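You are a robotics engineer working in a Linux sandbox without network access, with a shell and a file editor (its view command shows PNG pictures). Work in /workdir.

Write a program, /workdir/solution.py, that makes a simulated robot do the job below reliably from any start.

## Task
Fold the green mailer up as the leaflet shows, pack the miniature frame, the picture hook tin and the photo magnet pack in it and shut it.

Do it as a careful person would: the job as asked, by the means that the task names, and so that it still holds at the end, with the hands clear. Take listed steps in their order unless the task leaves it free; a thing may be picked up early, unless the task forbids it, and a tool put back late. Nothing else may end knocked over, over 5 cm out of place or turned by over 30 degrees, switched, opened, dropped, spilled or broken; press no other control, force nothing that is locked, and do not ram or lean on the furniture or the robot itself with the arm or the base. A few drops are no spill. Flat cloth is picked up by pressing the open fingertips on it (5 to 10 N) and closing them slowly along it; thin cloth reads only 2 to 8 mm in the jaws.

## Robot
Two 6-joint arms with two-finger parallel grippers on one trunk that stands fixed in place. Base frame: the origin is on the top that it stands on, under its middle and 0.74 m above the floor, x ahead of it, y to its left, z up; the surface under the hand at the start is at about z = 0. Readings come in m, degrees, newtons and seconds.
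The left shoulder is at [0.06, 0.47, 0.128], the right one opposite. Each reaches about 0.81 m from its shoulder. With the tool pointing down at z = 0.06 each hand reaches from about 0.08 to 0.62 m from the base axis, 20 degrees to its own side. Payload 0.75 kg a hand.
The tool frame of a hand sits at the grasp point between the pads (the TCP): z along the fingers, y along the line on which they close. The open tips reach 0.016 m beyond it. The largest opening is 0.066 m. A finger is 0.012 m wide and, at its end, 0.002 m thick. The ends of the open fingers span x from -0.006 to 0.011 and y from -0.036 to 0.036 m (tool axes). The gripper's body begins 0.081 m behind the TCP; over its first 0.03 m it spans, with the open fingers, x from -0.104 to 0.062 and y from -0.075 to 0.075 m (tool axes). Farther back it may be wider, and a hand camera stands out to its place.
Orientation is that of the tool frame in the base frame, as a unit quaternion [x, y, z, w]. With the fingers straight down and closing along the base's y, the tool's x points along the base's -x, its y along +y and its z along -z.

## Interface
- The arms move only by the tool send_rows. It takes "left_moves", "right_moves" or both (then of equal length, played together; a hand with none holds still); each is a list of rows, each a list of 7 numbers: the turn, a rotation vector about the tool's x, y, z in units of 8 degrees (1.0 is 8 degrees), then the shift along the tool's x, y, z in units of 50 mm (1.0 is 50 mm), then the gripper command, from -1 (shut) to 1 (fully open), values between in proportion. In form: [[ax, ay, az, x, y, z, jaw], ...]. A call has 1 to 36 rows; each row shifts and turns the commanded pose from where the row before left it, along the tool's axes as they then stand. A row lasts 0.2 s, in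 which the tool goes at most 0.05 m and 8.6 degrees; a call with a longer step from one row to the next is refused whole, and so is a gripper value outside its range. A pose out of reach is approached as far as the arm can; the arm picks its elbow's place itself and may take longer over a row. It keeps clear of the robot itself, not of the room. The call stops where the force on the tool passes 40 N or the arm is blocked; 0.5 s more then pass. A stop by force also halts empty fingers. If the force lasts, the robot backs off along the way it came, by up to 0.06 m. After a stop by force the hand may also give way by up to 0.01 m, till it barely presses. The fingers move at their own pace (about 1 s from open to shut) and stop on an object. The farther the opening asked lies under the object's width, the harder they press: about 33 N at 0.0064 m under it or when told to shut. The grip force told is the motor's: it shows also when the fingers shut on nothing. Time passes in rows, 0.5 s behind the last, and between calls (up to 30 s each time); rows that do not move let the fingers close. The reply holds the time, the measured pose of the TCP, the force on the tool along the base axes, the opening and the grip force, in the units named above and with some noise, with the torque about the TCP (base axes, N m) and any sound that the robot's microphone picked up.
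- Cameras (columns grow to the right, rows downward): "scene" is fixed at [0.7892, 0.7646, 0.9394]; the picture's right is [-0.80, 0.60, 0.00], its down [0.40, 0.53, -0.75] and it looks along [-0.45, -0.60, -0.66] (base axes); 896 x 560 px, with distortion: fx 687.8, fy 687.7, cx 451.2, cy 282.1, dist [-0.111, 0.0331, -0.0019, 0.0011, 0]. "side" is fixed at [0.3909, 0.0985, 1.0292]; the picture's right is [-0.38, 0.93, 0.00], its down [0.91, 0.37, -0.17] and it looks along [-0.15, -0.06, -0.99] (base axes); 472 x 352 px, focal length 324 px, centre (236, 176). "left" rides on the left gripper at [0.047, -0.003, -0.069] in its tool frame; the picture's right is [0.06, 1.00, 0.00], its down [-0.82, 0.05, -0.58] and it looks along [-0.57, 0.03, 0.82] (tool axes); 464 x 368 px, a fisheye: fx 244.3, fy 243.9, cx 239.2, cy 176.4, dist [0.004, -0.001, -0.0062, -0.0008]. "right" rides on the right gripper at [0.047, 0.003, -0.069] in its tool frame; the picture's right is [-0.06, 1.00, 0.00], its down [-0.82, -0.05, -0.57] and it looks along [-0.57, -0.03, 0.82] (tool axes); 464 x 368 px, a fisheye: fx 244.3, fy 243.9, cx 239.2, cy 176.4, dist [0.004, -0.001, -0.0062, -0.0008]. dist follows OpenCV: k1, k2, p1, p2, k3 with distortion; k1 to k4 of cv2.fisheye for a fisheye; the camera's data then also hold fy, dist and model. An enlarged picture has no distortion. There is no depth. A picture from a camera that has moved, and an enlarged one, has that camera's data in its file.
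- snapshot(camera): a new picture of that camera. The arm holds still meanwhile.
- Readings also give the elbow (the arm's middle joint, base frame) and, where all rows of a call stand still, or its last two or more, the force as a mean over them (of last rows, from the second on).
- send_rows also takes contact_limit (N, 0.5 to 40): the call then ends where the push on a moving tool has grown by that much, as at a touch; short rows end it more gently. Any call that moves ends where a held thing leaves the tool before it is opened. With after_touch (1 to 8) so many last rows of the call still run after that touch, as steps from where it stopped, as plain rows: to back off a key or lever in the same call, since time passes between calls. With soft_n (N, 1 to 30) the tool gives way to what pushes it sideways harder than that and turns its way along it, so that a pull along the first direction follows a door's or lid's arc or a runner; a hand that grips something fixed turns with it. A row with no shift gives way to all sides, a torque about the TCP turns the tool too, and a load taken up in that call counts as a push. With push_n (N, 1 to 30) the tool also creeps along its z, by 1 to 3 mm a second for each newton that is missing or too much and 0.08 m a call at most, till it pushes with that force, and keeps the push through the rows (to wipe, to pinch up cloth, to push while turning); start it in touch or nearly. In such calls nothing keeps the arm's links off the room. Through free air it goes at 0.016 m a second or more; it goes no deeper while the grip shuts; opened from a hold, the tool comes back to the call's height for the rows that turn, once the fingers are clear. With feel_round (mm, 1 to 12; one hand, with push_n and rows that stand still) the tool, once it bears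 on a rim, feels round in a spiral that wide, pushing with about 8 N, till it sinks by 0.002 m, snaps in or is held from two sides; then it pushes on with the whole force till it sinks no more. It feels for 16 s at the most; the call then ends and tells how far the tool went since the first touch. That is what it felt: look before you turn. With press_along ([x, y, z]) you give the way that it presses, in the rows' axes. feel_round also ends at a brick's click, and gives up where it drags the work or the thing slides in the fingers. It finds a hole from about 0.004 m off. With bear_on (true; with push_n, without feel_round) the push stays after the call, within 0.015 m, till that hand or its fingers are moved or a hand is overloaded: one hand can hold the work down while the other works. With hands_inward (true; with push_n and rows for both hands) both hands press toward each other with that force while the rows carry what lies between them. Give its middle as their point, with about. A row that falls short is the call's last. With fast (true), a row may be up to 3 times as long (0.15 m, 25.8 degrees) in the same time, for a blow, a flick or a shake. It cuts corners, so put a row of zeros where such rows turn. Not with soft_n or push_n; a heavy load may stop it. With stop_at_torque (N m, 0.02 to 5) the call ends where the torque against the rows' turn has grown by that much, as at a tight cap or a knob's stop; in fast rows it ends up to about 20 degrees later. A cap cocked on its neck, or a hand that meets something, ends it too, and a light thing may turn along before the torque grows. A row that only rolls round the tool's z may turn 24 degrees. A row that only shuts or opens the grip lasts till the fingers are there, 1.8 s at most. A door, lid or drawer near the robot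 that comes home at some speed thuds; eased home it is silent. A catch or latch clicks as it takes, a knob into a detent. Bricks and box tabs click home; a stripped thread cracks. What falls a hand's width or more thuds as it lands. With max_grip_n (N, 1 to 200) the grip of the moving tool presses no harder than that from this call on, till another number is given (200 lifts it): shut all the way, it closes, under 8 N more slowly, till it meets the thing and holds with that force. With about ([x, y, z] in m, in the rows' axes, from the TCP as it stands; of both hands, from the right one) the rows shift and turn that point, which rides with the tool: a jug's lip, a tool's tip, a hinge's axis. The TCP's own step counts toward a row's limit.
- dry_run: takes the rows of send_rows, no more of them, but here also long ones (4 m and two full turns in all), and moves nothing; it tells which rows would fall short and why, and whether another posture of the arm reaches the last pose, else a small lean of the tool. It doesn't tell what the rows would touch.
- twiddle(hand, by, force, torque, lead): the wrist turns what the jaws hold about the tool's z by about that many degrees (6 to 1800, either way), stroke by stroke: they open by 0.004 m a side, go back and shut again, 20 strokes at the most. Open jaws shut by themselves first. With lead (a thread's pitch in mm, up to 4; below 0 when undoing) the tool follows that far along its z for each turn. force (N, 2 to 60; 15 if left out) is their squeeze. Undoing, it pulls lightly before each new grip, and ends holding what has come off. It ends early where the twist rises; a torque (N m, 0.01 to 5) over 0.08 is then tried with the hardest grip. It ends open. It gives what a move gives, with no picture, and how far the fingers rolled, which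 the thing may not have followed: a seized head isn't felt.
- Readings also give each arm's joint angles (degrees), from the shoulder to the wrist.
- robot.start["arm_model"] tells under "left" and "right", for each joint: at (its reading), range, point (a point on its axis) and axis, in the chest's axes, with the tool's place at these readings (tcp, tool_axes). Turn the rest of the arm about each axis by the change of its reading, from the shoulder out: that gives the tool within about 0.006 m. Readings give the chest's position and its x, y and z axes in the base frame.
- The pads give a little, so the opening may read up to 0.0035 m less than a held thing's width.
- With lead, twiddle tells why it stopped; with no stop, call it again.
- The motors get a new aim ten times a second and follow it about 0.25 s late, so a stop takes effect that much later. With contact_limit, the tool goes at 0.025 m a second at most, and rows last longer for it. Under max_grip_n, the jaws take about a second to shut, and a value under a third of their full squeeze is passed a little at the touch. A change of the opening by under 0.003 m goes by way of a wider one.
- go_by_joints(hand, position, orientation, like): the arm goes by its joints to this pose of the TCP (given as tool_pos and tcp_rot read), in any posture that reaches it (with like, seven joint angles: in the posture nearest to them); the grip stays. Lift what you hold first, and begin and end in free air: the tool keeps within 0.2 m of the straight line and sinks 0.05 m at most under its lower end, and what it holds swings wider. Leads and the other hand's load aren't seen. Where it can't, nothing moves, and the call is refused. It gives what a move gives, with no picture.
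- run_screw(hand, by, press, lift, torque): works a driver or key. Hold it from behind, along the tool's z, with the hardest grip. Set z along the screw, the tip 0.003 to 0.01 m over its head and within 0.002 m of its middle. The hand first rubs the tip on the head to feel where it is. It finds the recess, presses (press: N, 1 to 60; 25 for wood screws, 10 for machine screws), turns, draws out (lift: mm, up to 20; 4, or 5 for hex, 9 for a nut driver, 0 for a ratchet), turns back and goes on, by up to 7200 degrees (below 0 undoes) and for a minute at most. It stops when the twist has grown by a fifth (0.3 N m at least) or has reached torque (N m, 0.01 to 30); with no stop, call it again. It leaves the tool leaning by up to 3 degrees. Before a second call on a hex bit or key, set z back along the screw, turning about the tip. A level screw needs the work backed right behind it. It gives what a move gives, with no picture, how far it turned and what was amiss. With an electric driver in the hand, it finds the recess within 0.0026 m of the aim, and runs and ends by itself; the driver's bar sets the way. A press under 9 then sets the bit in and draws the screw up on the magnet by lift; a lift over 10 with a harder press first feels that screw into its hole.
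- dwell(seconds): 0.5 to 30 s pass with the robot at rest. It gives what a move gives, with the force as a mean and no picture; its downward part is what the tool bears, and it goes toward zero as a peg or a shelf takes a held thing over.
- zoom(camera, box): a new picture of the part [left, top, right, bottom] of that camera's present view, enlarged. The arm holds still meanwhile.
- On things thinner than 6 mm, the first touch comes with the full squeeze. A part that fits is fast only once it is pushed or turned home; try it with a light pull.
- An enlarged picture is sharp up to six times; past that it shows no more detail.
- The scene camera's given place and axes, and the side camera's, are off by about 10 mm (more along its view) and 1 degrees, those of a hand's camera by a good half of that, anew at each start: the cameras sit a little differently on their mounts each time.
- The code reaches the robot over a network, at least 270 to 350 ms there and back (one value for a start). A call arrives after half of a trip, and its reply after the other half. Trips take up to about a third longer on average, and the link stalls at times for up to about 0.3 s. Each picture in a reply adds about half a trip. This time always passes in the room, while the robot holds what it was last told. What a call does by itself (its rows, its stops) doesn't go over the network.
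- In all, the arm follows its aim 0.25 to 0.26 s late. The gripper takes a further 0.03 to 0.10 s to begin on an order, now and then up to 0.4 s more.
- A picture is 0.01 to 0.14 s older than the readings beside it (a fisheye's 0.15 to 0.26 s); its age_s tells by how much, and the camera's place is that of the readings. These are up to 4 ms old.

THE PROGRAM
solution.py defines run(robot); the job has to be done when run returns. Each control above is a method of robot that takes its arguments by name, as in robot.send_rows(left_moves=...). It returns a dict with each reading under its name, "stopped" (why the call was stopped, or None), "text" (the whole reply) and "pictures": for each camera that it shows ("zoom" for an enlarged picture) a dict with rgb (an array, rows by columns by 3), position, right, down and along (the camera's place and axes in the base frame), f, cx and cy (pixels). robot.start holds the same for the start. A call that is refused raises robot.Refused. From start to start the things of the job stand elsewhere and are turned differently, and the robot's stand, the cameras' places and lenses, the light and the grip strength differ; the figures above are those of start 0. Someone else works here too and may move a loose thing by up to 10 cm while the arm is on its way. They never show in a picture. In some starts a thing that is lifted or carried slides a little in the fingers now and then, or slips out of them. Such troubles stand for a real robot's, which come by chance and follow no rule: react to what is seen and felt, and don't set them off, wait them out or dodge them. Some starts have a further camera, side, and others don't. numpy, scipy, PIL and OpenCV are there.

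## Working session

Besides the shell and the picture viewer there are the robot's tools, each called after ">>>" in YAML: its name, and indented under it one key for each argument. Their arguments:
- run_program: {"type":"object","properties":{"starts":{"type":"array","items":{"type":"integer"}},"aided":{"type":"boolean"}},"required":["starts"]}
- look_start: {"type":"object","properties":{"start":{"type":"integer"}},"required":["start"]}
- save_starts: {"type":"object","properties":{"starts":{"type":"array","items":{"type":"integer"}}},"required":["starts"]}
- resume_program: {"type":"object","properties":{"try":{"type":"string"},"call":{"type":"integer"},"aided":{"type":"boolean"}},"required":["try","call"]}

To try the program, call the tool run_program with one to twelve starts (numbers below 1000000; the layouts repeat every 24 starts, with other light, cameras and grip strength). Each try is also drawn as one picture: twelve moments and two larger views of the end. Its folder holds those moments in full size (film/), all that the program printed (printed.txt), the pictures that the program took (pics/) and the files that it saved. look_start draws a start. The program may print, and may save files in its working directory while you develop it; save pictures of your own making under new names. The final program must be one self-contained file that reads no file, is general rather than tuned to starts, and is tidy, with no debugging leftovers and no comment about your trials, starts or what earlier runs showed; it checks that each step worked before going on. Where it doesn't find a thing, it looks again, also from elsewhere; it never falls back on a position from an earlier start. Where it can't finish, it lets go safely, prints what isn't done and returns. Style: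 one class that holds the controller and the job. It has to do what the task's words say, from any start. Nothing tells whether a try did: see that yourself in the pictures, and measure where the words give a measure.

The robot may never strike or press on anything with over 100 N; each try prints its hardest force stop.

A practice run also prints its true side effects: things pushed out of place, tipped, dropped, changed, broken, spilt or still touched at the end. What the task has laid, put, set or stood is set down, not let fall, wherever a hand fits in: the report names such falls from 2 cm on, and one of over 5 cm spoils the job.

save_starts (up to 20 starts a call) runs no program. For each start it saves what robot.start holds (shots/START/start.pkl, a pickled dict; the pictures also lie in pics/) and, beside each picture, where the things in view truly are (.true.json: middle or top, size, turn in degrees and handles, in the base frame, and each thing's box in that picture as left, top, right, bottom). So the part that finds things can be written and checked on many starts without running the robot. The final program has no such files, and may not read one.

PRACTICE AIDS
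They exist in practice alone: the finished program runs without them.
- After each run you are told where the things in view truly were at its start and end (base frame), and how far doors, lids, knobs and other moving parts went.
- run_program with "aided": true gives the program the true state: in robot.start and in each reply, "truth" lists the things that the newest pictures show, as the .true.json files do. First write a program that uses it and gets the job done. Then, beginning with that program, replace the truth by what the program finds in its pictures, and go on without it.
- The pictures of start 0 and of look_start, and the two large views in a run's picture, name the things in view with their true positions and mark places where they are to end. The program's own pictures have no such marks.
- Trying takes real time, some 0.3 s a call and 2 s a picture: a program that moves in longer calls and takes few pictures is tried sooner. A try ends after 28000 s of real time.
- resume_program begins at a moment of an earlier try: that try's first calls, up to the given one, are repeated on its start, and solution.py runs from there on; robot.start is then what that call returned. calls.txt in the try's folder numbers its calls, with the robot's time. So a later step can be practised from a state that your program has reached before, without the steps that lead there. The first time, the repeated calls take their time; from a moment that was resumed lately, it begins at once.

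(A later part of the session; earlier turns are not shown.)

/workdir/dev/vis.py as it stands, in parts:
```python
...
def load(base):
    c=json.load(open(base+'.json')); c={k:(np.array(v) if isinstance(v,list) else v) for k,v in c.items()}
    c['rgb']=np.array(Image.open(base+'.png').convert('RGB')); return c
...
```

```bash
cd /workdir && cat dev/mock.py dev/mk.py dev/last.sh dev/vis.py dev/pnp.py dev/tour.py
```

```text
"offline run of solution.py on ideal arms: reports reach, limit and singularity trouble"
import os,sys,pickle,json; os.chdir('/tmp')
exec(open('/workdir/solution.py').read())
from scipy.spatial import cKDTree
_c=open('/workdir/dev/chk.py').read(); exec(_c[_c.index('def grid'):_c.index('def pdist')])
L0=len(open('/workdir/dev/lib.py').readlines()); _h=hand(0); _r=np.random.RandomState(0); C0=np.vstack(list(_h.values())); _k=_r.rand(len(C0))<0.3; FG=(np.sign(C0[:,1])*(np.arange(len(C0))<len(_h['fing'])))[_k]; C0=C0[_k]
def segd(P,a,b): u=np.clip((P-a)@(b-a)/((b-a)@(b-a)),0,1); return np.linalg.norm(P-a-u[:,None]*(b-a),axis=1).min()
class Mock:
    jaw={'left':66,'right':66}
    def cloud(m,h): p,R=m.P[h]; return (C0+np.outer(FG,[0,m.jaw[h]/2,0])+[0,0,15])@R.T+p*1000
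    def __init__(m,st):
        m.start=pickle.load(open(f'/workdir/shots/{st}/start.pkl','rb')); m.tr=json.load(open(f'/workdir/shots/{st}/pics/000_scene.true.json'))['things']; m.start['truth']=m.tr
        m.q={h:np.delete(m.start[h+'_joint angles'],2) for h in HANDS}; m.P={h:fk(h,m.q[h]) for h in HANDS}; m.n=0; m.t=0
    def reply(m,stop=None):
        r={'time':m.t,'stopped':stop,'text':'','truth':m.tr}; m.n+=1; m.t+=1
        for h in HANDS: r.update({h+'_tool_pos':m.P[h][0],h+'_tcp_rot':Ro.from_matrix(m.P[h][1]).as_quat(),h+'_joint angles':np.insert(m.q[h],2,0),h+'_force':np.zeros(3),h+'_gripper_width':0.05})
        return r
    def send_rows(m,left_moves=None,right_moves=None,contact_limit=None,**k):
        stop=None
        Ws={h:{} for h in HANDS}
        for i in range(len(left_moves or right_moves)):
            if stop: break
            for h,rows in(('left',left_moves),('right',right_moves)):
                if not rows: continue
                r=rows[i]; W=Ws[h]; m.jaw[h]=(r[6]+1)*33
                p,R=m.P[h]; p=p+R@np.array(r[3:6])*.05; R=R@Ro.from_rotvec(np.radians(r[:3])*8).as_matrix(); m.P[h]=(p,R); q=ik(h,p,R,m.q[h]); m.t+=0.2/(1+bool(left_moves and right_moves))
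                low=lambda k,v,lim: W.__setitem__(k,min(W.get(k,999),round(v))) if v<lim else 0
                if q is None: low('unreach',0,1); continue
                rr=np.hypot(*(p-.2*R[:,2]-[.06,.47*SIDE[h],0])[:2])*1000
                low('rmin',rr,180); low('rmax-',-rr,-562); low('q5',abs(q[4]),14)
                low(f'limit{np.argmin(np.minimum(q-LO,HI-q))+1}',min((q-LO).min(),(HI-q).min()),5); m.q[h]=q
                C=m.cloud(h); J=fk(h,q,True)[2]; low('self',segd(C[C0[:,0]<-60],J[2][0]*1000,J[3][0]*1000),65)
                low('mast',(np.hypot(C[:,0],C[:,1])-np.where(C[:,2]<80,45,22)).min(),15); low('table',C[C0[:,2]<-70,2].min()+max(0,-(p+R[:,2]*TIP)[2]*1000),8)
                o=HANDS[h=='left']; low('hands',cKDTree(C).query(m.cloud(o))[0].min(),12)
                if contact_limit and (p+R[:,2]*TIP)[2]-abs(R[2,1])*(r[6]+1)*.0165<.003: stop='as was asked'
        if os.environ.get("Q"): print(m.n,{h[0]:ri(m.q[h]) for h in HANDS})
        for h,W in Ws.items():
            if W:
                import traceback; print(m.n,h,W,[f'{f.name}:{f.lineno-L0}' for f in traceback.extract_stack()[2:-2] if f.name!='move'],ri(m.q[h]))
        return m.reply(stop)
    def go_by_joints(m,hand,position,orientation,like):
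        m.P[hand]=(np.array(position),Ro.from_quat(orientation).as_matrix()); m.q[hand]=ik(hand,*m.P[hand],np.delete(like,2)); return m.reply()
    def dwell(m,seconds): return m.reply()
    def snapshot(m,camera): return m.reply()
M=Mock(2); Dev.look=lambda *a,**k:None; ang=lambda s,n:90 if n in('front','back') else 0 if n=='lid' else 57
def _sync(s):
    m=[t for t in M.tr if t['name']=='green mailer'][0]; s.O=np.array([*m['centre'][:2],0]); s.yaw=m['yaw']-90
def setbox(g):
    m=[t for t in M.tr if t['name']=='green mailer'][0]; m['centre']=[g[0],g[1],0.002]; m['yaw']=g[2]+90
Dev.sync=_sync; MOCK=setbox
if STATE:
    d=pickle.loads(STATE); setbox([*d['O'][:2],d['yaw']])
    for h in HANDS: M.q[h]=d['qd'][h]-d['dq'][h]; M.P[h]=d['cmd'][h]
    M.start=M.reply()
try: run(M); print('mock ok',M.n,'calls',round(M.t),'s')
except Exception as e:
    import traceback; print('MOCK FAIL',repr(e)[:200],[f'{f.name}:{f.lineno}' for f in traceback.extract_tb(e.__traceback__)[1:]])
import sys,pickle,glob,base64
src=open('/workdir/dev/lib.py').read()
st='STATE=None\n'
if len(sys.argv)>2:
    d=glob.glob(f'/workdir/runs/{sys.argv[2]}*')[0]; n,b=pickle.load(open(d+'/marks.pkl','rb'))[sys.argv[3]]
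    st=f'import base64\nSTATE=base64.b64decode({base64.b64encode(b)!r})\n'; print(d.split('/')[-1],'call',n)
open('/workdir/solution.py','w').write(src+open('/workdir/dev/job.py').read()+st+open(sys.argv[1]).read())
os=__import__('os'); os.system('python3 /workdir/dev/mock.py')
n=$(ls -d /workdir/runs/*/ | tail -1 | sed 's/.*runs.\([0-9]*\)_.*/\1/'); rm -f /tmp/sheet*.jpg
for d in /workdir/runs/${n}_*/; do s=$(basename $d); echo "== $s"; cat $d/log.txt | grep -v "${1:-^MARK}" | tail -${2:-60}; cp $d/sheet.jpg /tmp/sheet${s#*start}.jpg 2>/dev/null; cp $d/sheet.jpg /tmp/sheet.jpg 2>/dev/null; done
import json,numpy as np,cv2
from PIL import Image
def load(base):
    c=json.load(open(base+'.json')); c={k:(np.array(v) if isinstance(v,list) else v) for k,v in c.items()}
    c['rgb']=np.array(Image.open(base+'.png').convert('RGB')); return c
def project(c,P):
    P=np.asarray(P,float); d=P-c['position']
    x=d@c['right'];y=d@c['down'];z=d@c['along']
    fy=c.get('fy',c['f']); m=c.get('model')
    if m=='fisheye':
        r=np.hypot(x,y)+1e-12; th=np.arctan2(r,z); k=c['dist']
        t=th*(1+k[0]*th**2+k[1]*th**4+k[2]*th**6+k[3]*th**8); a=x/r*t;b=y/r*t
    else:
        a=x/z;b=y/z
        if m=='radial':
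            k1,k2,p1,p2,k3=c['dist']; r2=a*a+b*b; s=1+k1*r2+k2*r2**2+k3*r2**3
            a,b=a*s+2*p1*a*b+p2*(r2+2*a*a), b*s+p1*(r2+2*b*b)+2*p2*a*b
    return np.stack([c['f']*a+c['cx'],fy*b+c['cy']],-1)
def rect(c,org,yaw,xr,yr,res,z=0.003):
    xs=np.arange(xr[0],xr[1],res);ys=np.arange(yr[0],yr[1],res)
    X,Y=np.meshgrid(xs,ys,indexing='ij'); a=np.radians(yaw)
    P=np.stack([org[0]+X*np.cos(a)-Y*np.sin(a),org[1]+X*np.sin(a)+Y*np.cos(a),X*0+z],-1)
    uv=project(c,P).astype(np.float32)-0.5
    return cv2.remap(c['rgb'],uv[...,0],uv[...,1],cv2.INTER_CUBIC)
import os,sys; os.chdir('/tmp'); sys.path.insert(0,'/workdir/dev')
exec(open('/workdir/dev/lib0.py').read())
from vis import project
from scipy.optimize import least_squares
from scipy.ndimage import map_coordinates
np.set_printoptions(precision=1,suppress=True,linewidth=200)
HALF=[(-300,0),(-300,58),(-298.5,65.5),(-294,72),(-287.5,76.5),(-280,78),(-236,78),(-236,83),(-229,83),(-206.3,145.5),(-175,145.5),(-155.6,129),(-143,116),(-136,105.5),(-130.5,92),(-127,91.6),(-124.4,92),(-122.5,119),(-108.5,143.8),(-63,143.8),(-59,140),(-57.5,140),(-57.5,166.5),(-54,166.5),(-51,242.5),
 (51,242.5),(54,166.5),(57.5,166.5),(57.5,140),(59,140),(63,143.8),(109.5,143.8),(123.5,119),(125.5,92),(127.5,91.6),(127.5,11),(121,9),(116.5,0)]
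OUT=np.array(HALF+[(x,-y) for x,y in HALF[::-1][1:-1]])
SLOTS=[np.array([(x-12,y-2.5),(x+12,y-2.5),(x+12,y+2.5),(x-12,y+2.5)]) for x in(-29.5,29.5) for y in(-87.7,87.7)]
def samples(step=4):
    P=[];N=[]
    for poly in[OUT]+SLOTS:
        for a,b in zip(poly,np.roll(poly,-1,0)):
            L=np.linalg.norm(b-a)
            if L<6: continue
            t=(b-a)/L
            for u in np.linspace(2.5,L-2.5,max(1,int(L/step))): P.append(a+t*u); N.append([-t[1],t[0]])
    P=np.array(P);N=np.array(N)
    return np.c_[P,np.full(len(P),2.9)]/1000,np.c_[N,np.zeros(len(P))]
SP,SN=samples()
def green(rgb):
    f=cv2.GaussianBlur(rgb.astype(np.float32),(0,0),0.7); return (f[...,1]-f[...,0])/(f[...,1]+f[...,0]+40),f.sum(-1)/3
def moved(c,x):
    R=Ro.from_rotvec(x[:3]).as_matrix(); d=dict(c); d['position']=c['position']+x[3:]
    for k in('right','down','along'): d[k]=R@c[k]
    return d
def fit(c,P,N,x0=np.zeros(6),ranges=(30,20,10,5,3,3)):
    g,lum=green(c['rgb']); x=x0.copy(); H,W=g.shape
    for rg in ranges:
        cc=moved(c,x); u=project(cc,P); n=project(cc,P+N*0.001)-u
        t=project(cc,P+np.cross(N,[0,0,1])*0.001)-u; t/=np.linalg.norm(t,axis=1)[:,None]; m=np.c_[-t[:,1],t[:,0]]; m*=np.sign((m*n).sum(1))[:,None]
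        ok=(u[:,0]>3)&(u[:,0]<W-3)&(u[:,1]>3)&(u[:,1]<H-3)&((P-cc['position'])@cc['along']>0.02)
        s=np.arange(-rg-2,rg+2.1,0.5); q=u[:,None]+s[None,:,None]*m[:,None]-0.5
        G=map_coordinates(g,[q[...,1],q[...,0]],order=1,cval=np.nan); 
        D=np.nan_to_num(G[:,:-6]-G[:,6:])*(G[:,:-6]>0.06)*(G[:,6:]<-0.01)
        k=(D*(1-0.5*abs(s[3:-3])/rg)).argmax(1); i=np.arange(len(k)); ok&=D[i,k]>0.1
        w=np.clip(G[:,:-1]-G[:,1:],0,None); sm=(s[1:]+s[:-1])/2; w=np.nan_to_num(w)*(abs(sm[None]-s[3:-3][k][:,None])<2.6); off=(w*sm).sum(1)/(w.sum(1)+1e-9)
        e=(u+off[:,None]*m)[ok]; mm_=m[ok]; Pk=P[ok]
        if ok.sum()<20: return None
        f=lambda x:np.r_[((project(moved(c,x),Pk)-e)*mm_).sum(1),x[:3]/0.08,x[3:]/0.02]
        r=least_squares(f,x,loss='cauchy',f_scale=max(rg/5,0.6),x_scale=[1,1,1,.2,.2,.2]); x=r.x
    res=f(x)[:-6]; cov=np.linalg.inv(r.jac.T@r.jac)*0.25
    return x,int((abs(res)<1).sum()),int(ok.sum()),np.sqrt(np.diag(cov)),Pk,res
if __name__=='__main__':
  OUTD=[]
  for st in(2,4,16):
    Z=pickle.load(open(f'/workdir/runs/011_start{st}/id.pkl','rb')); R=rz(Z['yaw']); P=SP@R.T+Z['O']; N=SN@R.T; ims=[]
    for d in Z['D']:
        if 'pic' not in d: continue
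        c=d['pic']; best=None
        for k in range(5):
            x0=np.zeros(6)
            if k: x0[:3]=np.random.normal(size=3)*0.04
            r=fit(c,P,N,x0)
            if r and(best is None or r[1]>best[1]): best=r
        if best is None or best[1]<70: continue
        x=best[0]; p,Rt=d['m1']; tip=p+Rt[:,2]*0.015; dt=x[3:]+Ro.from_rotvec(x[:3]).apply(tip-c['position'])+c['position']-tip
        OUTD.append(dict(st=st,h=d['h'],x=x,n=best[1],m=d['m1'],cpos=c['position'],F=d['F'],q=d['q'],m0=d['m0'],sd=best[3],Pk=(best[4]-Z['O'])@R,res=best[5]))
        if st==4 and d['j']==0: print(d['h'][0],np.round(ik(d['h'],p,Rt)).astype(int),best[1:3],'rot',np.degrees(x[:3]),'rotT',np.degrees(Rt.T@x[:3]),'tip',dt*1000,'tipT',Rt.T@dt*1000)
        im=c['rgb'][...,::-1].copy()
        for u in project(moved(c,x),P): 
            if abs(u).max()<1000: im[int(np.clip(u[1],0,367)),int(np.clip(u[0],0,463))]=(0,0,255)
        ims.append(im)
    cv2.imwrite(f'/tmp/p{st}.jpg',np.vstack([np.hstack(ims[i:i+12:4]) for i in(0,20)]))
  pickle.dump(OUTD,open('/workdir/dev/pnp.pkl','wb')); print(len(OUTD))
import os; os.chdir('/tmp')
exec(open('/workdir/dev/lib.py').read())
np.set_printoptions(precision=1,suppress=True,linewidth=200)
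_c=open('/workdir/dev/chk.py').read(); exec(_c[_c.index('def grid'):_c.index('def pdist')]); C0=np.vstack(list(hand(66).values()))[::5]
def segd(P,a,b): u=np.clip((P-a)@(b-a)/((b-a)@(b-a)),0,1); return np.linalg.norm(P-a-u[:,None]*(b-a),axis=1).min()
h='left'; rs=np.random.RandomState(0); D=np.pi/180
def J(q,pt,mount):
    p,R,ax=fk(h,q,True); j=np.zeros((6,15))
    for i,(o,a) in enumerate(ax): j[:3,i]=np.cross(a,pt-o)*1000*D; j[3:,i]=a
    if mount: j[:3,6:9]=R; j[3:,9:12]=R
    j[:2,12:14]=-np.eye(2); j[:3,14]=-np.cross([0,0,1],pt-[.25,-.06,0])*1000*D; j[5,14]=-1
    return j
def flip(q): return (q*[1,1,1,1,-1,1]+[0,0,0,180,0,180]+180)%360-180
W=[]
for p,R,f in[((.21,.01,0),tool(10,90,0),0),((.2,-.03,.04),tool(45,90,180),1),((.33,-.02,.03),tool(55,90,90),1),((.23,-.02,.03),tool(70,90,90),1),((.29,.12,0),tool(10,90,0),0),((.29,-.03,.02),tool(5,90,0),0),((.27,0,.02),tool(12,0,-90),0),((.42,.18,0),tool(10,0,180),0),((.33,.0,.1),tool(25,50,-130),0),((.23,.07,.13),tool(73,90,90),1),((.29,.24,.01),tool(30,90,0),0)]:
    p=np.array(p); q=ik(h,p-R[:,2]*TIP,R); q=flip(q) if f else q; W.append(J(q,p,0)[:3])
cand=[]
while len(cand)<1500:
    p=np.array([rs.uniform(.16,.38),rs.uniform(-.02,.2),rs.uniform(.06,.2)]).round(2); t,az,ro=rs.choice([0,15,30,45,60]),rs.randint(-6,6)*30,rs.randint(-6,6)*30; R=tool(t,az,ro)
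    q=ik(h,p-R[:,2]*TIP,R)
    if q is None: continue
    r=np.hypot(*(p-.215*R[:,2]-[.06,.47,0])[:2]); C=C0@R.T+p*1000; ax=fk(h,q,True)[2]
    if not .22<r<.54 or (q<LO+12).any() or (q>HI-12).any() or not 22<q[4]<105 or abs(q[3])>95 or abs(q[5])>140 or C[:,2].min()<55 or C[:,1].min()<-45 or np.hypot(C[:,0],C[:,1]).min()<85 or segd(C[C0[:,0]<-60],ax[2][0]*1000,ax[3][0]*1000)<85: continue
    c=p+R@[.047,0,-.084]; v=R@[-.57,0,.82]
    if v[2]>-.5: continue
    g=c+v*c[2]/-v[2]
    if np.hypot(g[0]-.23,g[1]+.03)>.11: continue
    d=np.linalg.norm(g-c); j=J(q,c,1); S=np.diag([.7**2]*3+[.15**2]*3)*max(1,d/.22)**2; cand.append((j.T@np.linalg.inv(S)@j,p,t,az,ro,q))
P0=np.diag(1/np.array([2.]*6+[6]*3+[.5]*3+[3,3,.3])**2)
cost=lambda H:(lambda C:np.sqrt(np.mean([np.trace(w@C@w.T) for w in W])))(np.linalg.inv(H))
for n in(5,6,8,10):
    S=list(rs.choice(len(cand),n))
    for it in range(2):
        for i in range(n):
            H=P0+sum(cand[k][0] for j,k in enumerate(S) if j!=i); S[i]=int(np.argmin([cost(H+c[0]) for c in cand]))
    H=P0+sum(cand[k][0] for k in S); C=np.linalg.inv(H); print(n,round(cost(H),2),[round(np.sqrt(np.trace(w@C@w.T)),1) for w in W]); Hf=H.copy(); Hf[6:9,6:9]+=np.eye(3)/.5**2; print('  with fingers',round(cost(Hf),2))
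    if n in(6,8):
        for k in sorted(S,key=lambda k:cand[k][5][5]): print('   ',ri(cand[k][1]*1000),*cand[k][2:5],ri(cand[k][5]))
```

```bash
cd /workdir && ls runs | tail -20; ls runs/068_start2 runs/068_start2/pics runs/062_start2/pics runs/011_start2 | head -120; cat runs/068_start2/pics/*zoom.json | head -60
```

```text
055_start2
056_start2
057_start2
058_start2
059_start16
059_start2
059_start4
060_start16
060_start2
060_start4
061_start2
062_start16
062_start2
062_start4
063_start2
064_start2
065_start2
066_start2
067_start2
068_start2
runs/011_start2:
calls.txt
film
film.png
id.pkl
log.txt
pics
printed.txt
solution.py

runs/062_start2/pics:
000_left.json
000_left.png
000_right.json
000_right.png
000_scene.json
000_scene.png
000_side.json
000_side.png
097_zoom.json
097_zoom.png
104_zoom.json
104_zoom.png
134_zoom.json
134_zoom.png
147_zoom.json
147_zoom.png
155_zoom.json
155_zoom.png
160_zoom.json
160_zoom.png
183_zoom.json
183_zoom.png
185_zoom.json
185_zoom.png
189_zoom.json
189_zoom.png
192_zoom.json
192_zoom.png
195_zoom.json
195_zoom.png

runs/068_start2:
calls.txt
film
film.png
log.txt
marks.pkl
pics
printed.txt
sheet.jpg
solution.py

runs/068_start2/pics:
339_zoom.json
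339_zoom.png
343_zoom.json
343_zoom.png
345_zoom.json
345_zoom.png
347_zoom.json
347_zoom.png
349_zoom.json
349_zoom.png
351_zoom.json
351_zoom.png
353_zoom.json
353_zoom.png
355_zoom.json
355_zoom.png
358_zoom.json
358_zoom.png
360_zoom.json
360_zoom.png
{"position": [0.5194, -0.5293, 0.9706], "right": [0.8909, 0.4543, 0.0], "down": [0.3665, -0.7188, -0.5908], "along": [-0.2684, 0.5263, -0.8068], "f": 2094.7, "cx": 443.3, "cy": 245.8, "age_s": 0.08}{"position": [0.5194, -0.5293, 0.9706], "right": [0.8909, 0.4543, 0.0], "down": [0.3665, -0.7188, -0.5908], "along": [-0.2684, 0.5263, -0.8068], "f": 2919.5, "cx": 365.6, "cy": 164.3, "age_s": 0.094}{"position": [0.5194, -0.5293, 0.9706], "right": [0.8909, 0.4543, 0.0], "down": [0.3665, -0.7188, -0.5908], "along": [-0.2684, 0.5263, -0.8068], "f": 2919.5, "cx": 365.6, "cy": 164.3, "age_s": 0.073}{"position": [0.5194, -0.5293, 0.9706], "right": [0.8909, 0.4543, 0.0], "down": [0.3665, -0.7188, -0.5908], "along": [-0.2684, 0.5263, -0.8068], "f": 2919.5, "cx": 365.6, "cy": 164.3, "age_s": 0.098}{"position": [0.5194, -0.5293, 0.9706], "right": [0.8909, 0.4543, 0.0], "down": [0.3665, -0.7188, -0.5908], "along": [-0.2684, 0.5263, -0.8068], "f": 2919.5, "cx": 365.6, "cy": 164.3, "age_s": 0.074}{"position": [0.5194, -0.5293, 0.9706], "right": [0.8909, 0.4543, 0.0], "down": [0.3665, -0.7188, -0.5908], "along": [-0.2684, 0.5263, -0.8068], "f": 2919.5, "cx": 365.6, "cy": 164.3, "age_s": 0.074}{"position": [0.5194, -0.5293, 0.9706], "right": [0.8909, 0.4543, 0.0], "down": [0.3665, -0.7188, -0.5908], "along": [-0.2684, 0.5263, -0.8068], "f": 2969.7, "cx": 366.7, "cy": 138.2, "age_s": 0.076}{"position": [0.5194, -0.5293, 0.9706], "right": [0.8909, 0.4543, 0.0], "down": [0.3665, -0.7188, -0.5908], "along": [-0.2684, 0.5263, -0.8068], "f": 2971.2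, "cx": 361.3, "cy": 135.6, "age_s": 0.079}{"position": [0.5194, -0.5293, 0.9706], "right": [0.8909, 0.4543, 0.0], "down": [0.3665, -0.7188, -0.5908], "along": [-0.2684, 0.5263, -0.8068], "f": 2971.2, "cx": 361.3, "cy": 135.6, "age_s": 0.071}{"position": [0.5194, -0.5293, 0.9706], "right": [0.8909, 0.4543, 0.0], "down": [0.3665, -0.7188, -0.5908], "along": [-0.2684, 0.5263, -0.8068], "f": 2971.2, "cx": 361.3, "cy": 133.0, "age_s": 0.094}
```

```bash
cd /workdir && python3 -c "
import cv2,numpy as np
ims=[cv2.resize(cv2.imread(f'runs/062_start2/pics/{n}_zoom.png'),(640,400)) for n in ('097','147','160','189')]+[cv2.resize(cv2.imread(f'runs/068_start2/pics/{n}_zoom.png'),(640,400)) for n in ('339','360')]
cv2.imwrite('/tmp/a.jpg',np.vstack([np.hstack(ims[i:i+2]) for i in (0,2,4)]))
ims=[cv2.resize(cv2.imread(f'shots/{s}/pics/000_scene.png'),(448,280),interpolation=cv2.INTER_AREA) for s in range(24)]
cv2.imwrite('/tmp/b.jpg',np.vstack([np.hstack(ims[i:i+4]) for i in range(0,24,4)]))
"
```

```text
(no output)
```

View /tmp/a.jpg

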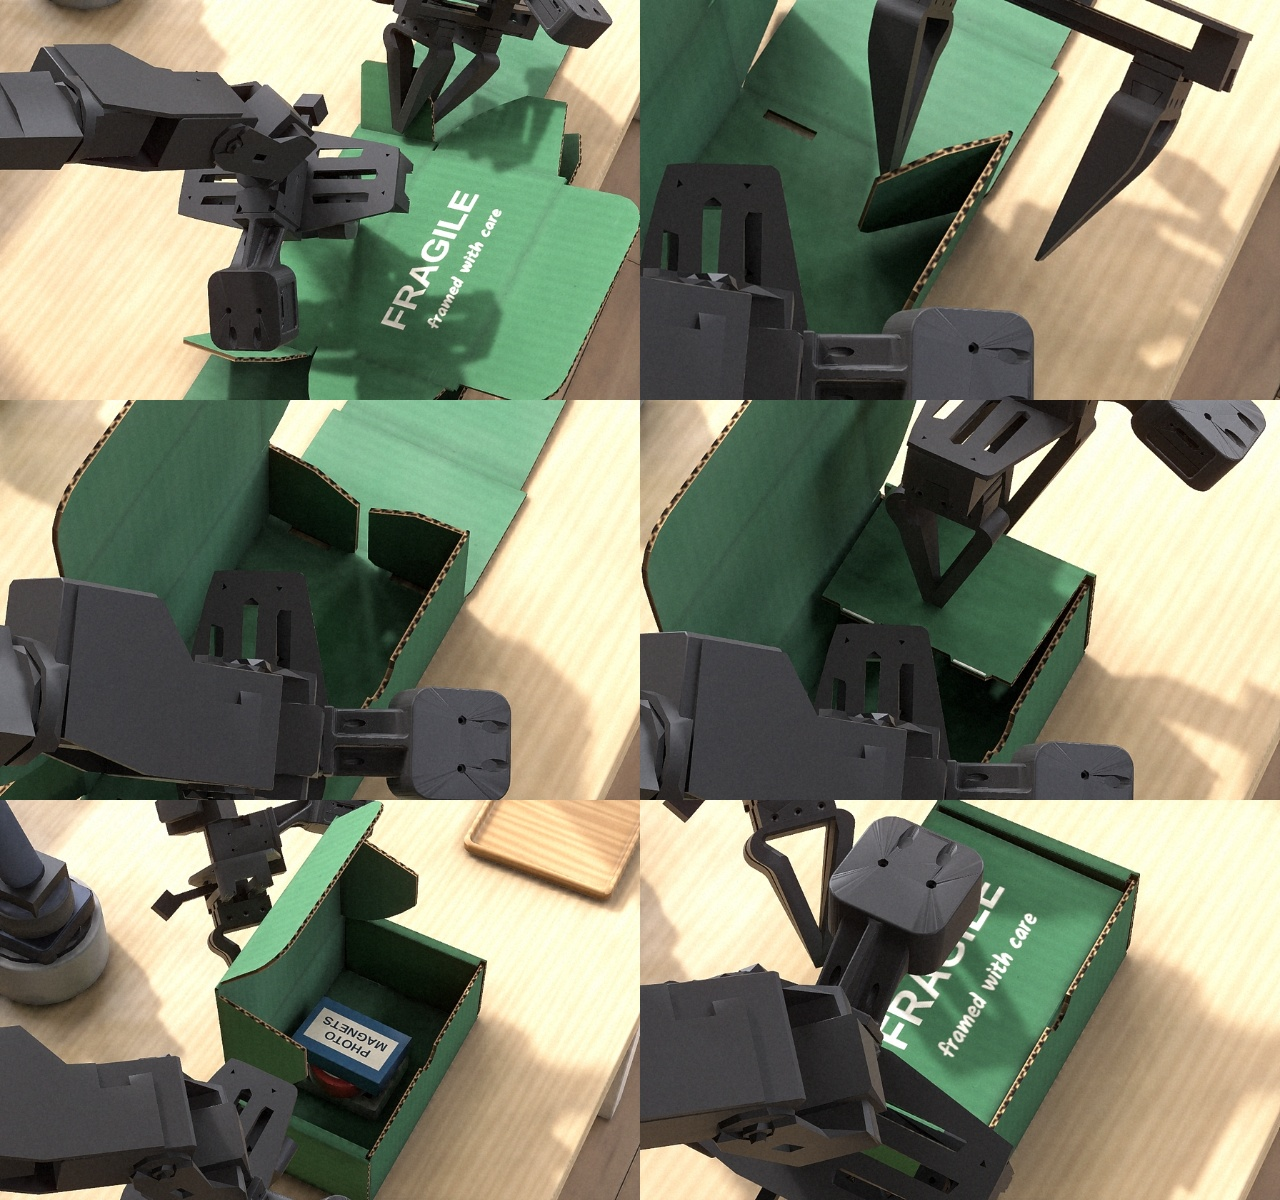

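View /tmp/b.jpg

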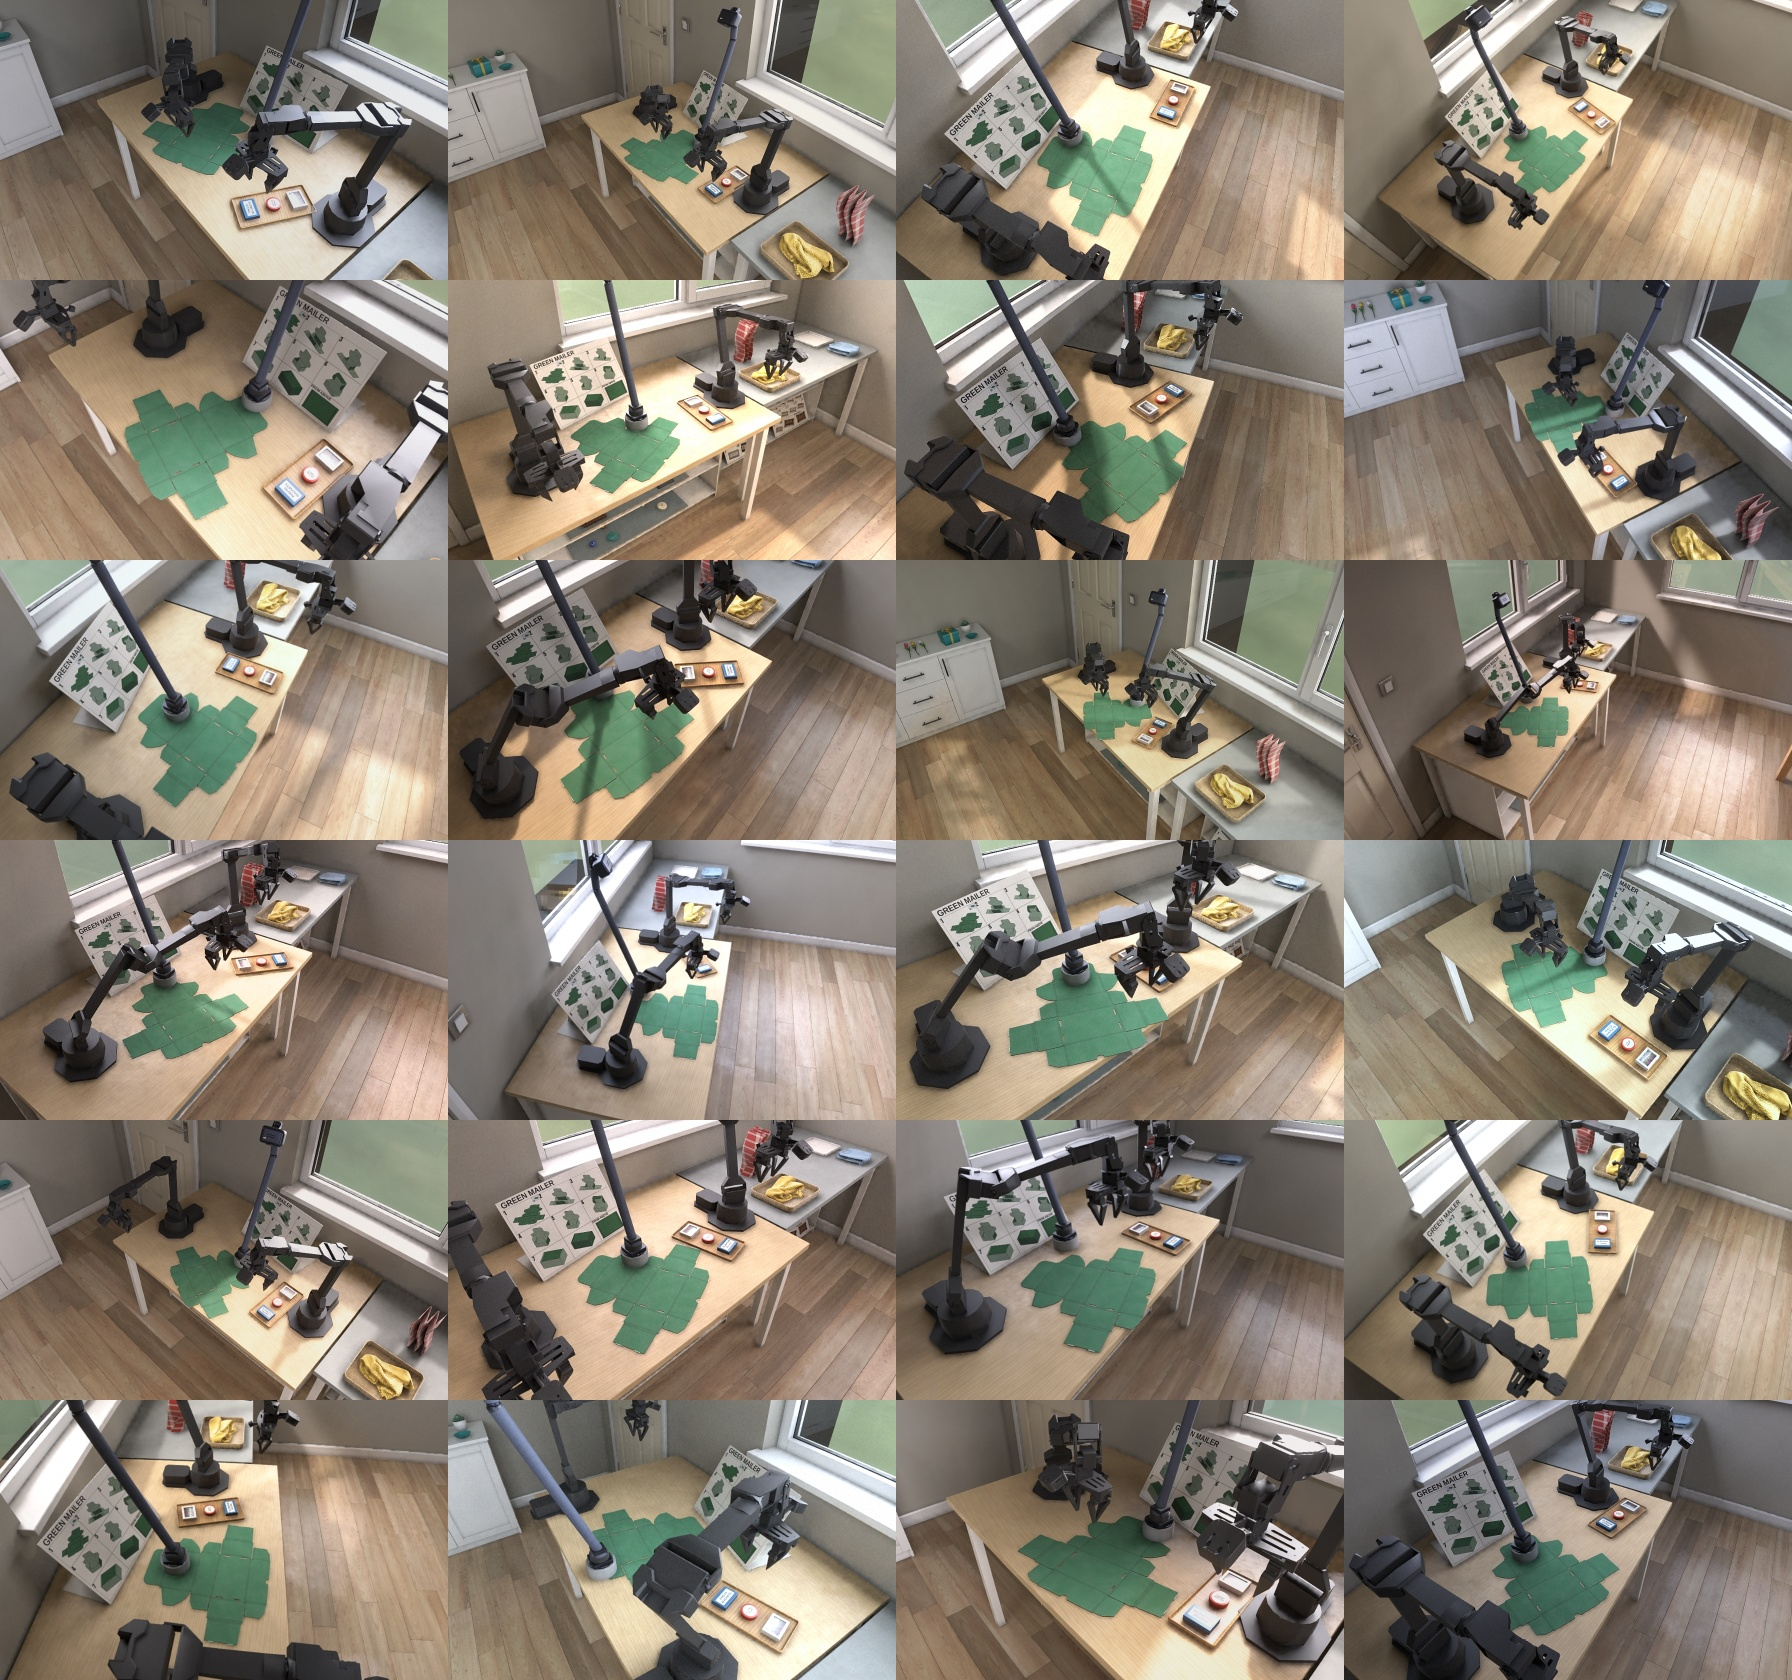

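```bash
cd /workdir && cat > /tmp/c.py <<'E'
import cv2,numpy as np
def cls(im):
    f=cv2.GaussianBlur(im.astype(np.float32),(0,0),0.8); B,G,R=f[...,0],f[...,1],f[...,2]
    g=(G-R)/(G+R+20); w=(R-B)/(R+B+40); o=np.zeros_like(im)
    green=(g>0.1)&(G>B); warm=(w>0.07)&(R>G*1.0)|(R>225)
    o[green]=(0,200,0); o[warm]=(0,128,255); o[(w>0.07)&(w<0.12)&warm]=(0,0,255); return o
ims=[]
for s in (0,3,5,7,11,13,19,22):
    r=[cv2.imread(f'shots/{s}/pics/000_{c}.png') for c in('scene','right')]
    r=[cv2.resize(x,(int(x.shape[1]*200/x.shape[0]),200),interpolation=cv2.INTER_AREA) for x in (cls(r[0]),r[1],cls(r[1]))]
    ims.append(np.hstack(r))
A=np.vstack([np.hstack(ims[i:i+2]) for i in range(0,8,2)])
z=np.hstack([cv2.resize(cls(cv2.imread(f'runs/062_start2/pics/{n}_zoom.png')),(A.shape[1]//3,350),interpolation=cv2.INTER_AREA) for n in('147','160','189')])
cv2.imwrite('/tmp/a.jpg',np.vstack([A[:,:z.shape[1]],z]))
E
python3 /tmp/c.py; python3 -c "
import pickle,json
s=pickle.load(open('/workdir/shots/2/start.pkl','rb'))
for k,p in s['pictures'].items(): print(k,{a:(b if a!='rgb' else b.shape) for a,b in p.items()})
Z=pickle.load(open('/workdir/runs/011_start2/id.pkl','rb')); print(Z.keys(), [d.keys() for d in Z['D']][:2])
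for t in json.load(open('/workdir/shots/2/pics/000_scene.true.json'))['things']:
    if 'mailer ' not in t['name'] or 'lid' in t['name']: print(t)
"
```

```text
scene {'position': array([ 0.5194, -0.5293,  0.9706]), 'right': array([0.8909, 0.4543, 0.    ]), 'down': array([ 0.3665, -0.7188, -0.5908]), 'along': array([-0.2684,  0.5263, -0.8068]), 'f': 563.3, 'cx': 451.2, 'cy': 282.1, 'fy': 563.2, 'dist': array([-0.111 ,  0.0331, -0.0019,  0.0011,  0.    ]), 'model': 'radial', 'age_s': 0.07, 'rgb': (560, 896, 3)}
right {'position': array([ 0.349 , -0.4676,  0.2711]), 'right': array([ 0.0554,  0.9984, -0.0033]), 'down': array([ 0.8251, -0.044 ,  0.5633]), 'along': array([ 0.5623, -0.0339, -0.8262]), 'f': 244.3, 'cx': 239.2, 'cy': 176.4, 'fy': 243.9, 'dist': array([ 0.004 , -0.001 , -0.0062, -0.0008]), 'model': 'fisheye', 'age_s': 0.231, 'rgb': (368, 464, 3)}
left {'position': array([0.3037, 0.4607, 0.3859]), 'right': array([-0.0599,  0.9982,  0.0012]), 'down': array([0.8239, 0.0488, 0.5646]), 'along': array([ 0.5635,  0.0347, -0.8254]), 'f': 244.3, 'cx': 239.2, 'cy': 176.4, 'fy': 243.9, 'dist': array([ 0.004 , -0.001 , -0.0062, -0.0008]), 'model': 'fisheye', 'age_s': 0.196, 'rgb': (368, 464, 3)}
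side {'position': array([0.5154, 0.0426, 1.1384]), 'right': array([0.3311, 0.9436, 0.    ]), 'down': array([ 0.9105, -0.3195, -0.2625]), 'along': array([-0.2477,  0.0869, -0.9649]), 'f': 398.4, 'cx': 236.0, 'cy': 176.0, 'age_s': 0.08, 'rgb': (352, 472, 3)}
dict_keys(['D', 'O', 'yaw']) [dict_keys(['h', 'c0', 'c1', 'm0', 'm1', 'q', 'F', 'j', 'stop', 'text', 'pic']), dict_keys(['h', 'c0', 'c1', 'm0', 'm1', 'q', 'F', 'j', 'stop', 'text'])]
{'name': 'green mailer', 'centre': [0.241, -0.077, 0.002], 'size': [0.186, 0.113, 0.003], 'yaw': 94.0, 'tilt': 0, 'foot_top_z': [0.0, 0.003], 'box': [384, 302, 478, 401]}
{'name': 'miniature frame', 'centre': [0.311, 0.467, 0.013], 'size': [0.072, 0.054, 0.016], 'yaw': -179.0, 'tilt': 0, 'foot_top_z': [0.005, 0.021], 'box': [548, 164, 586, 192]}
{'name': 'picture hook tin', 'centre': [0.312, 0.382, 0.013], 'size': [0.052, 0.052, 0.016], 'yaw': -179.0, 'tilt': 0, 'foot_top_z': [0.005, 0.021], 'box': [543, 190, 567, 212]}
{'name': 'photo magnet pack', 'centre': [0.313, 0.297, 0.013], 'size': [0.074, 0.05, 0.016], 'yaw': -179.0, 'tilt': 0, 'foot_top_z': [0.005, 0.021], 'box': [522, 211, 561, 242]}
{'name': 'gift tray', 'centre': [0.312, 0.382, 0.006], 'size': [0.13, 0.27, 0.012], 'yaw': -179.0, 'tilt': 0, 'foot_top_z': [0.0, 0.012], 'box': [506, 158, 599, 254]}
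```

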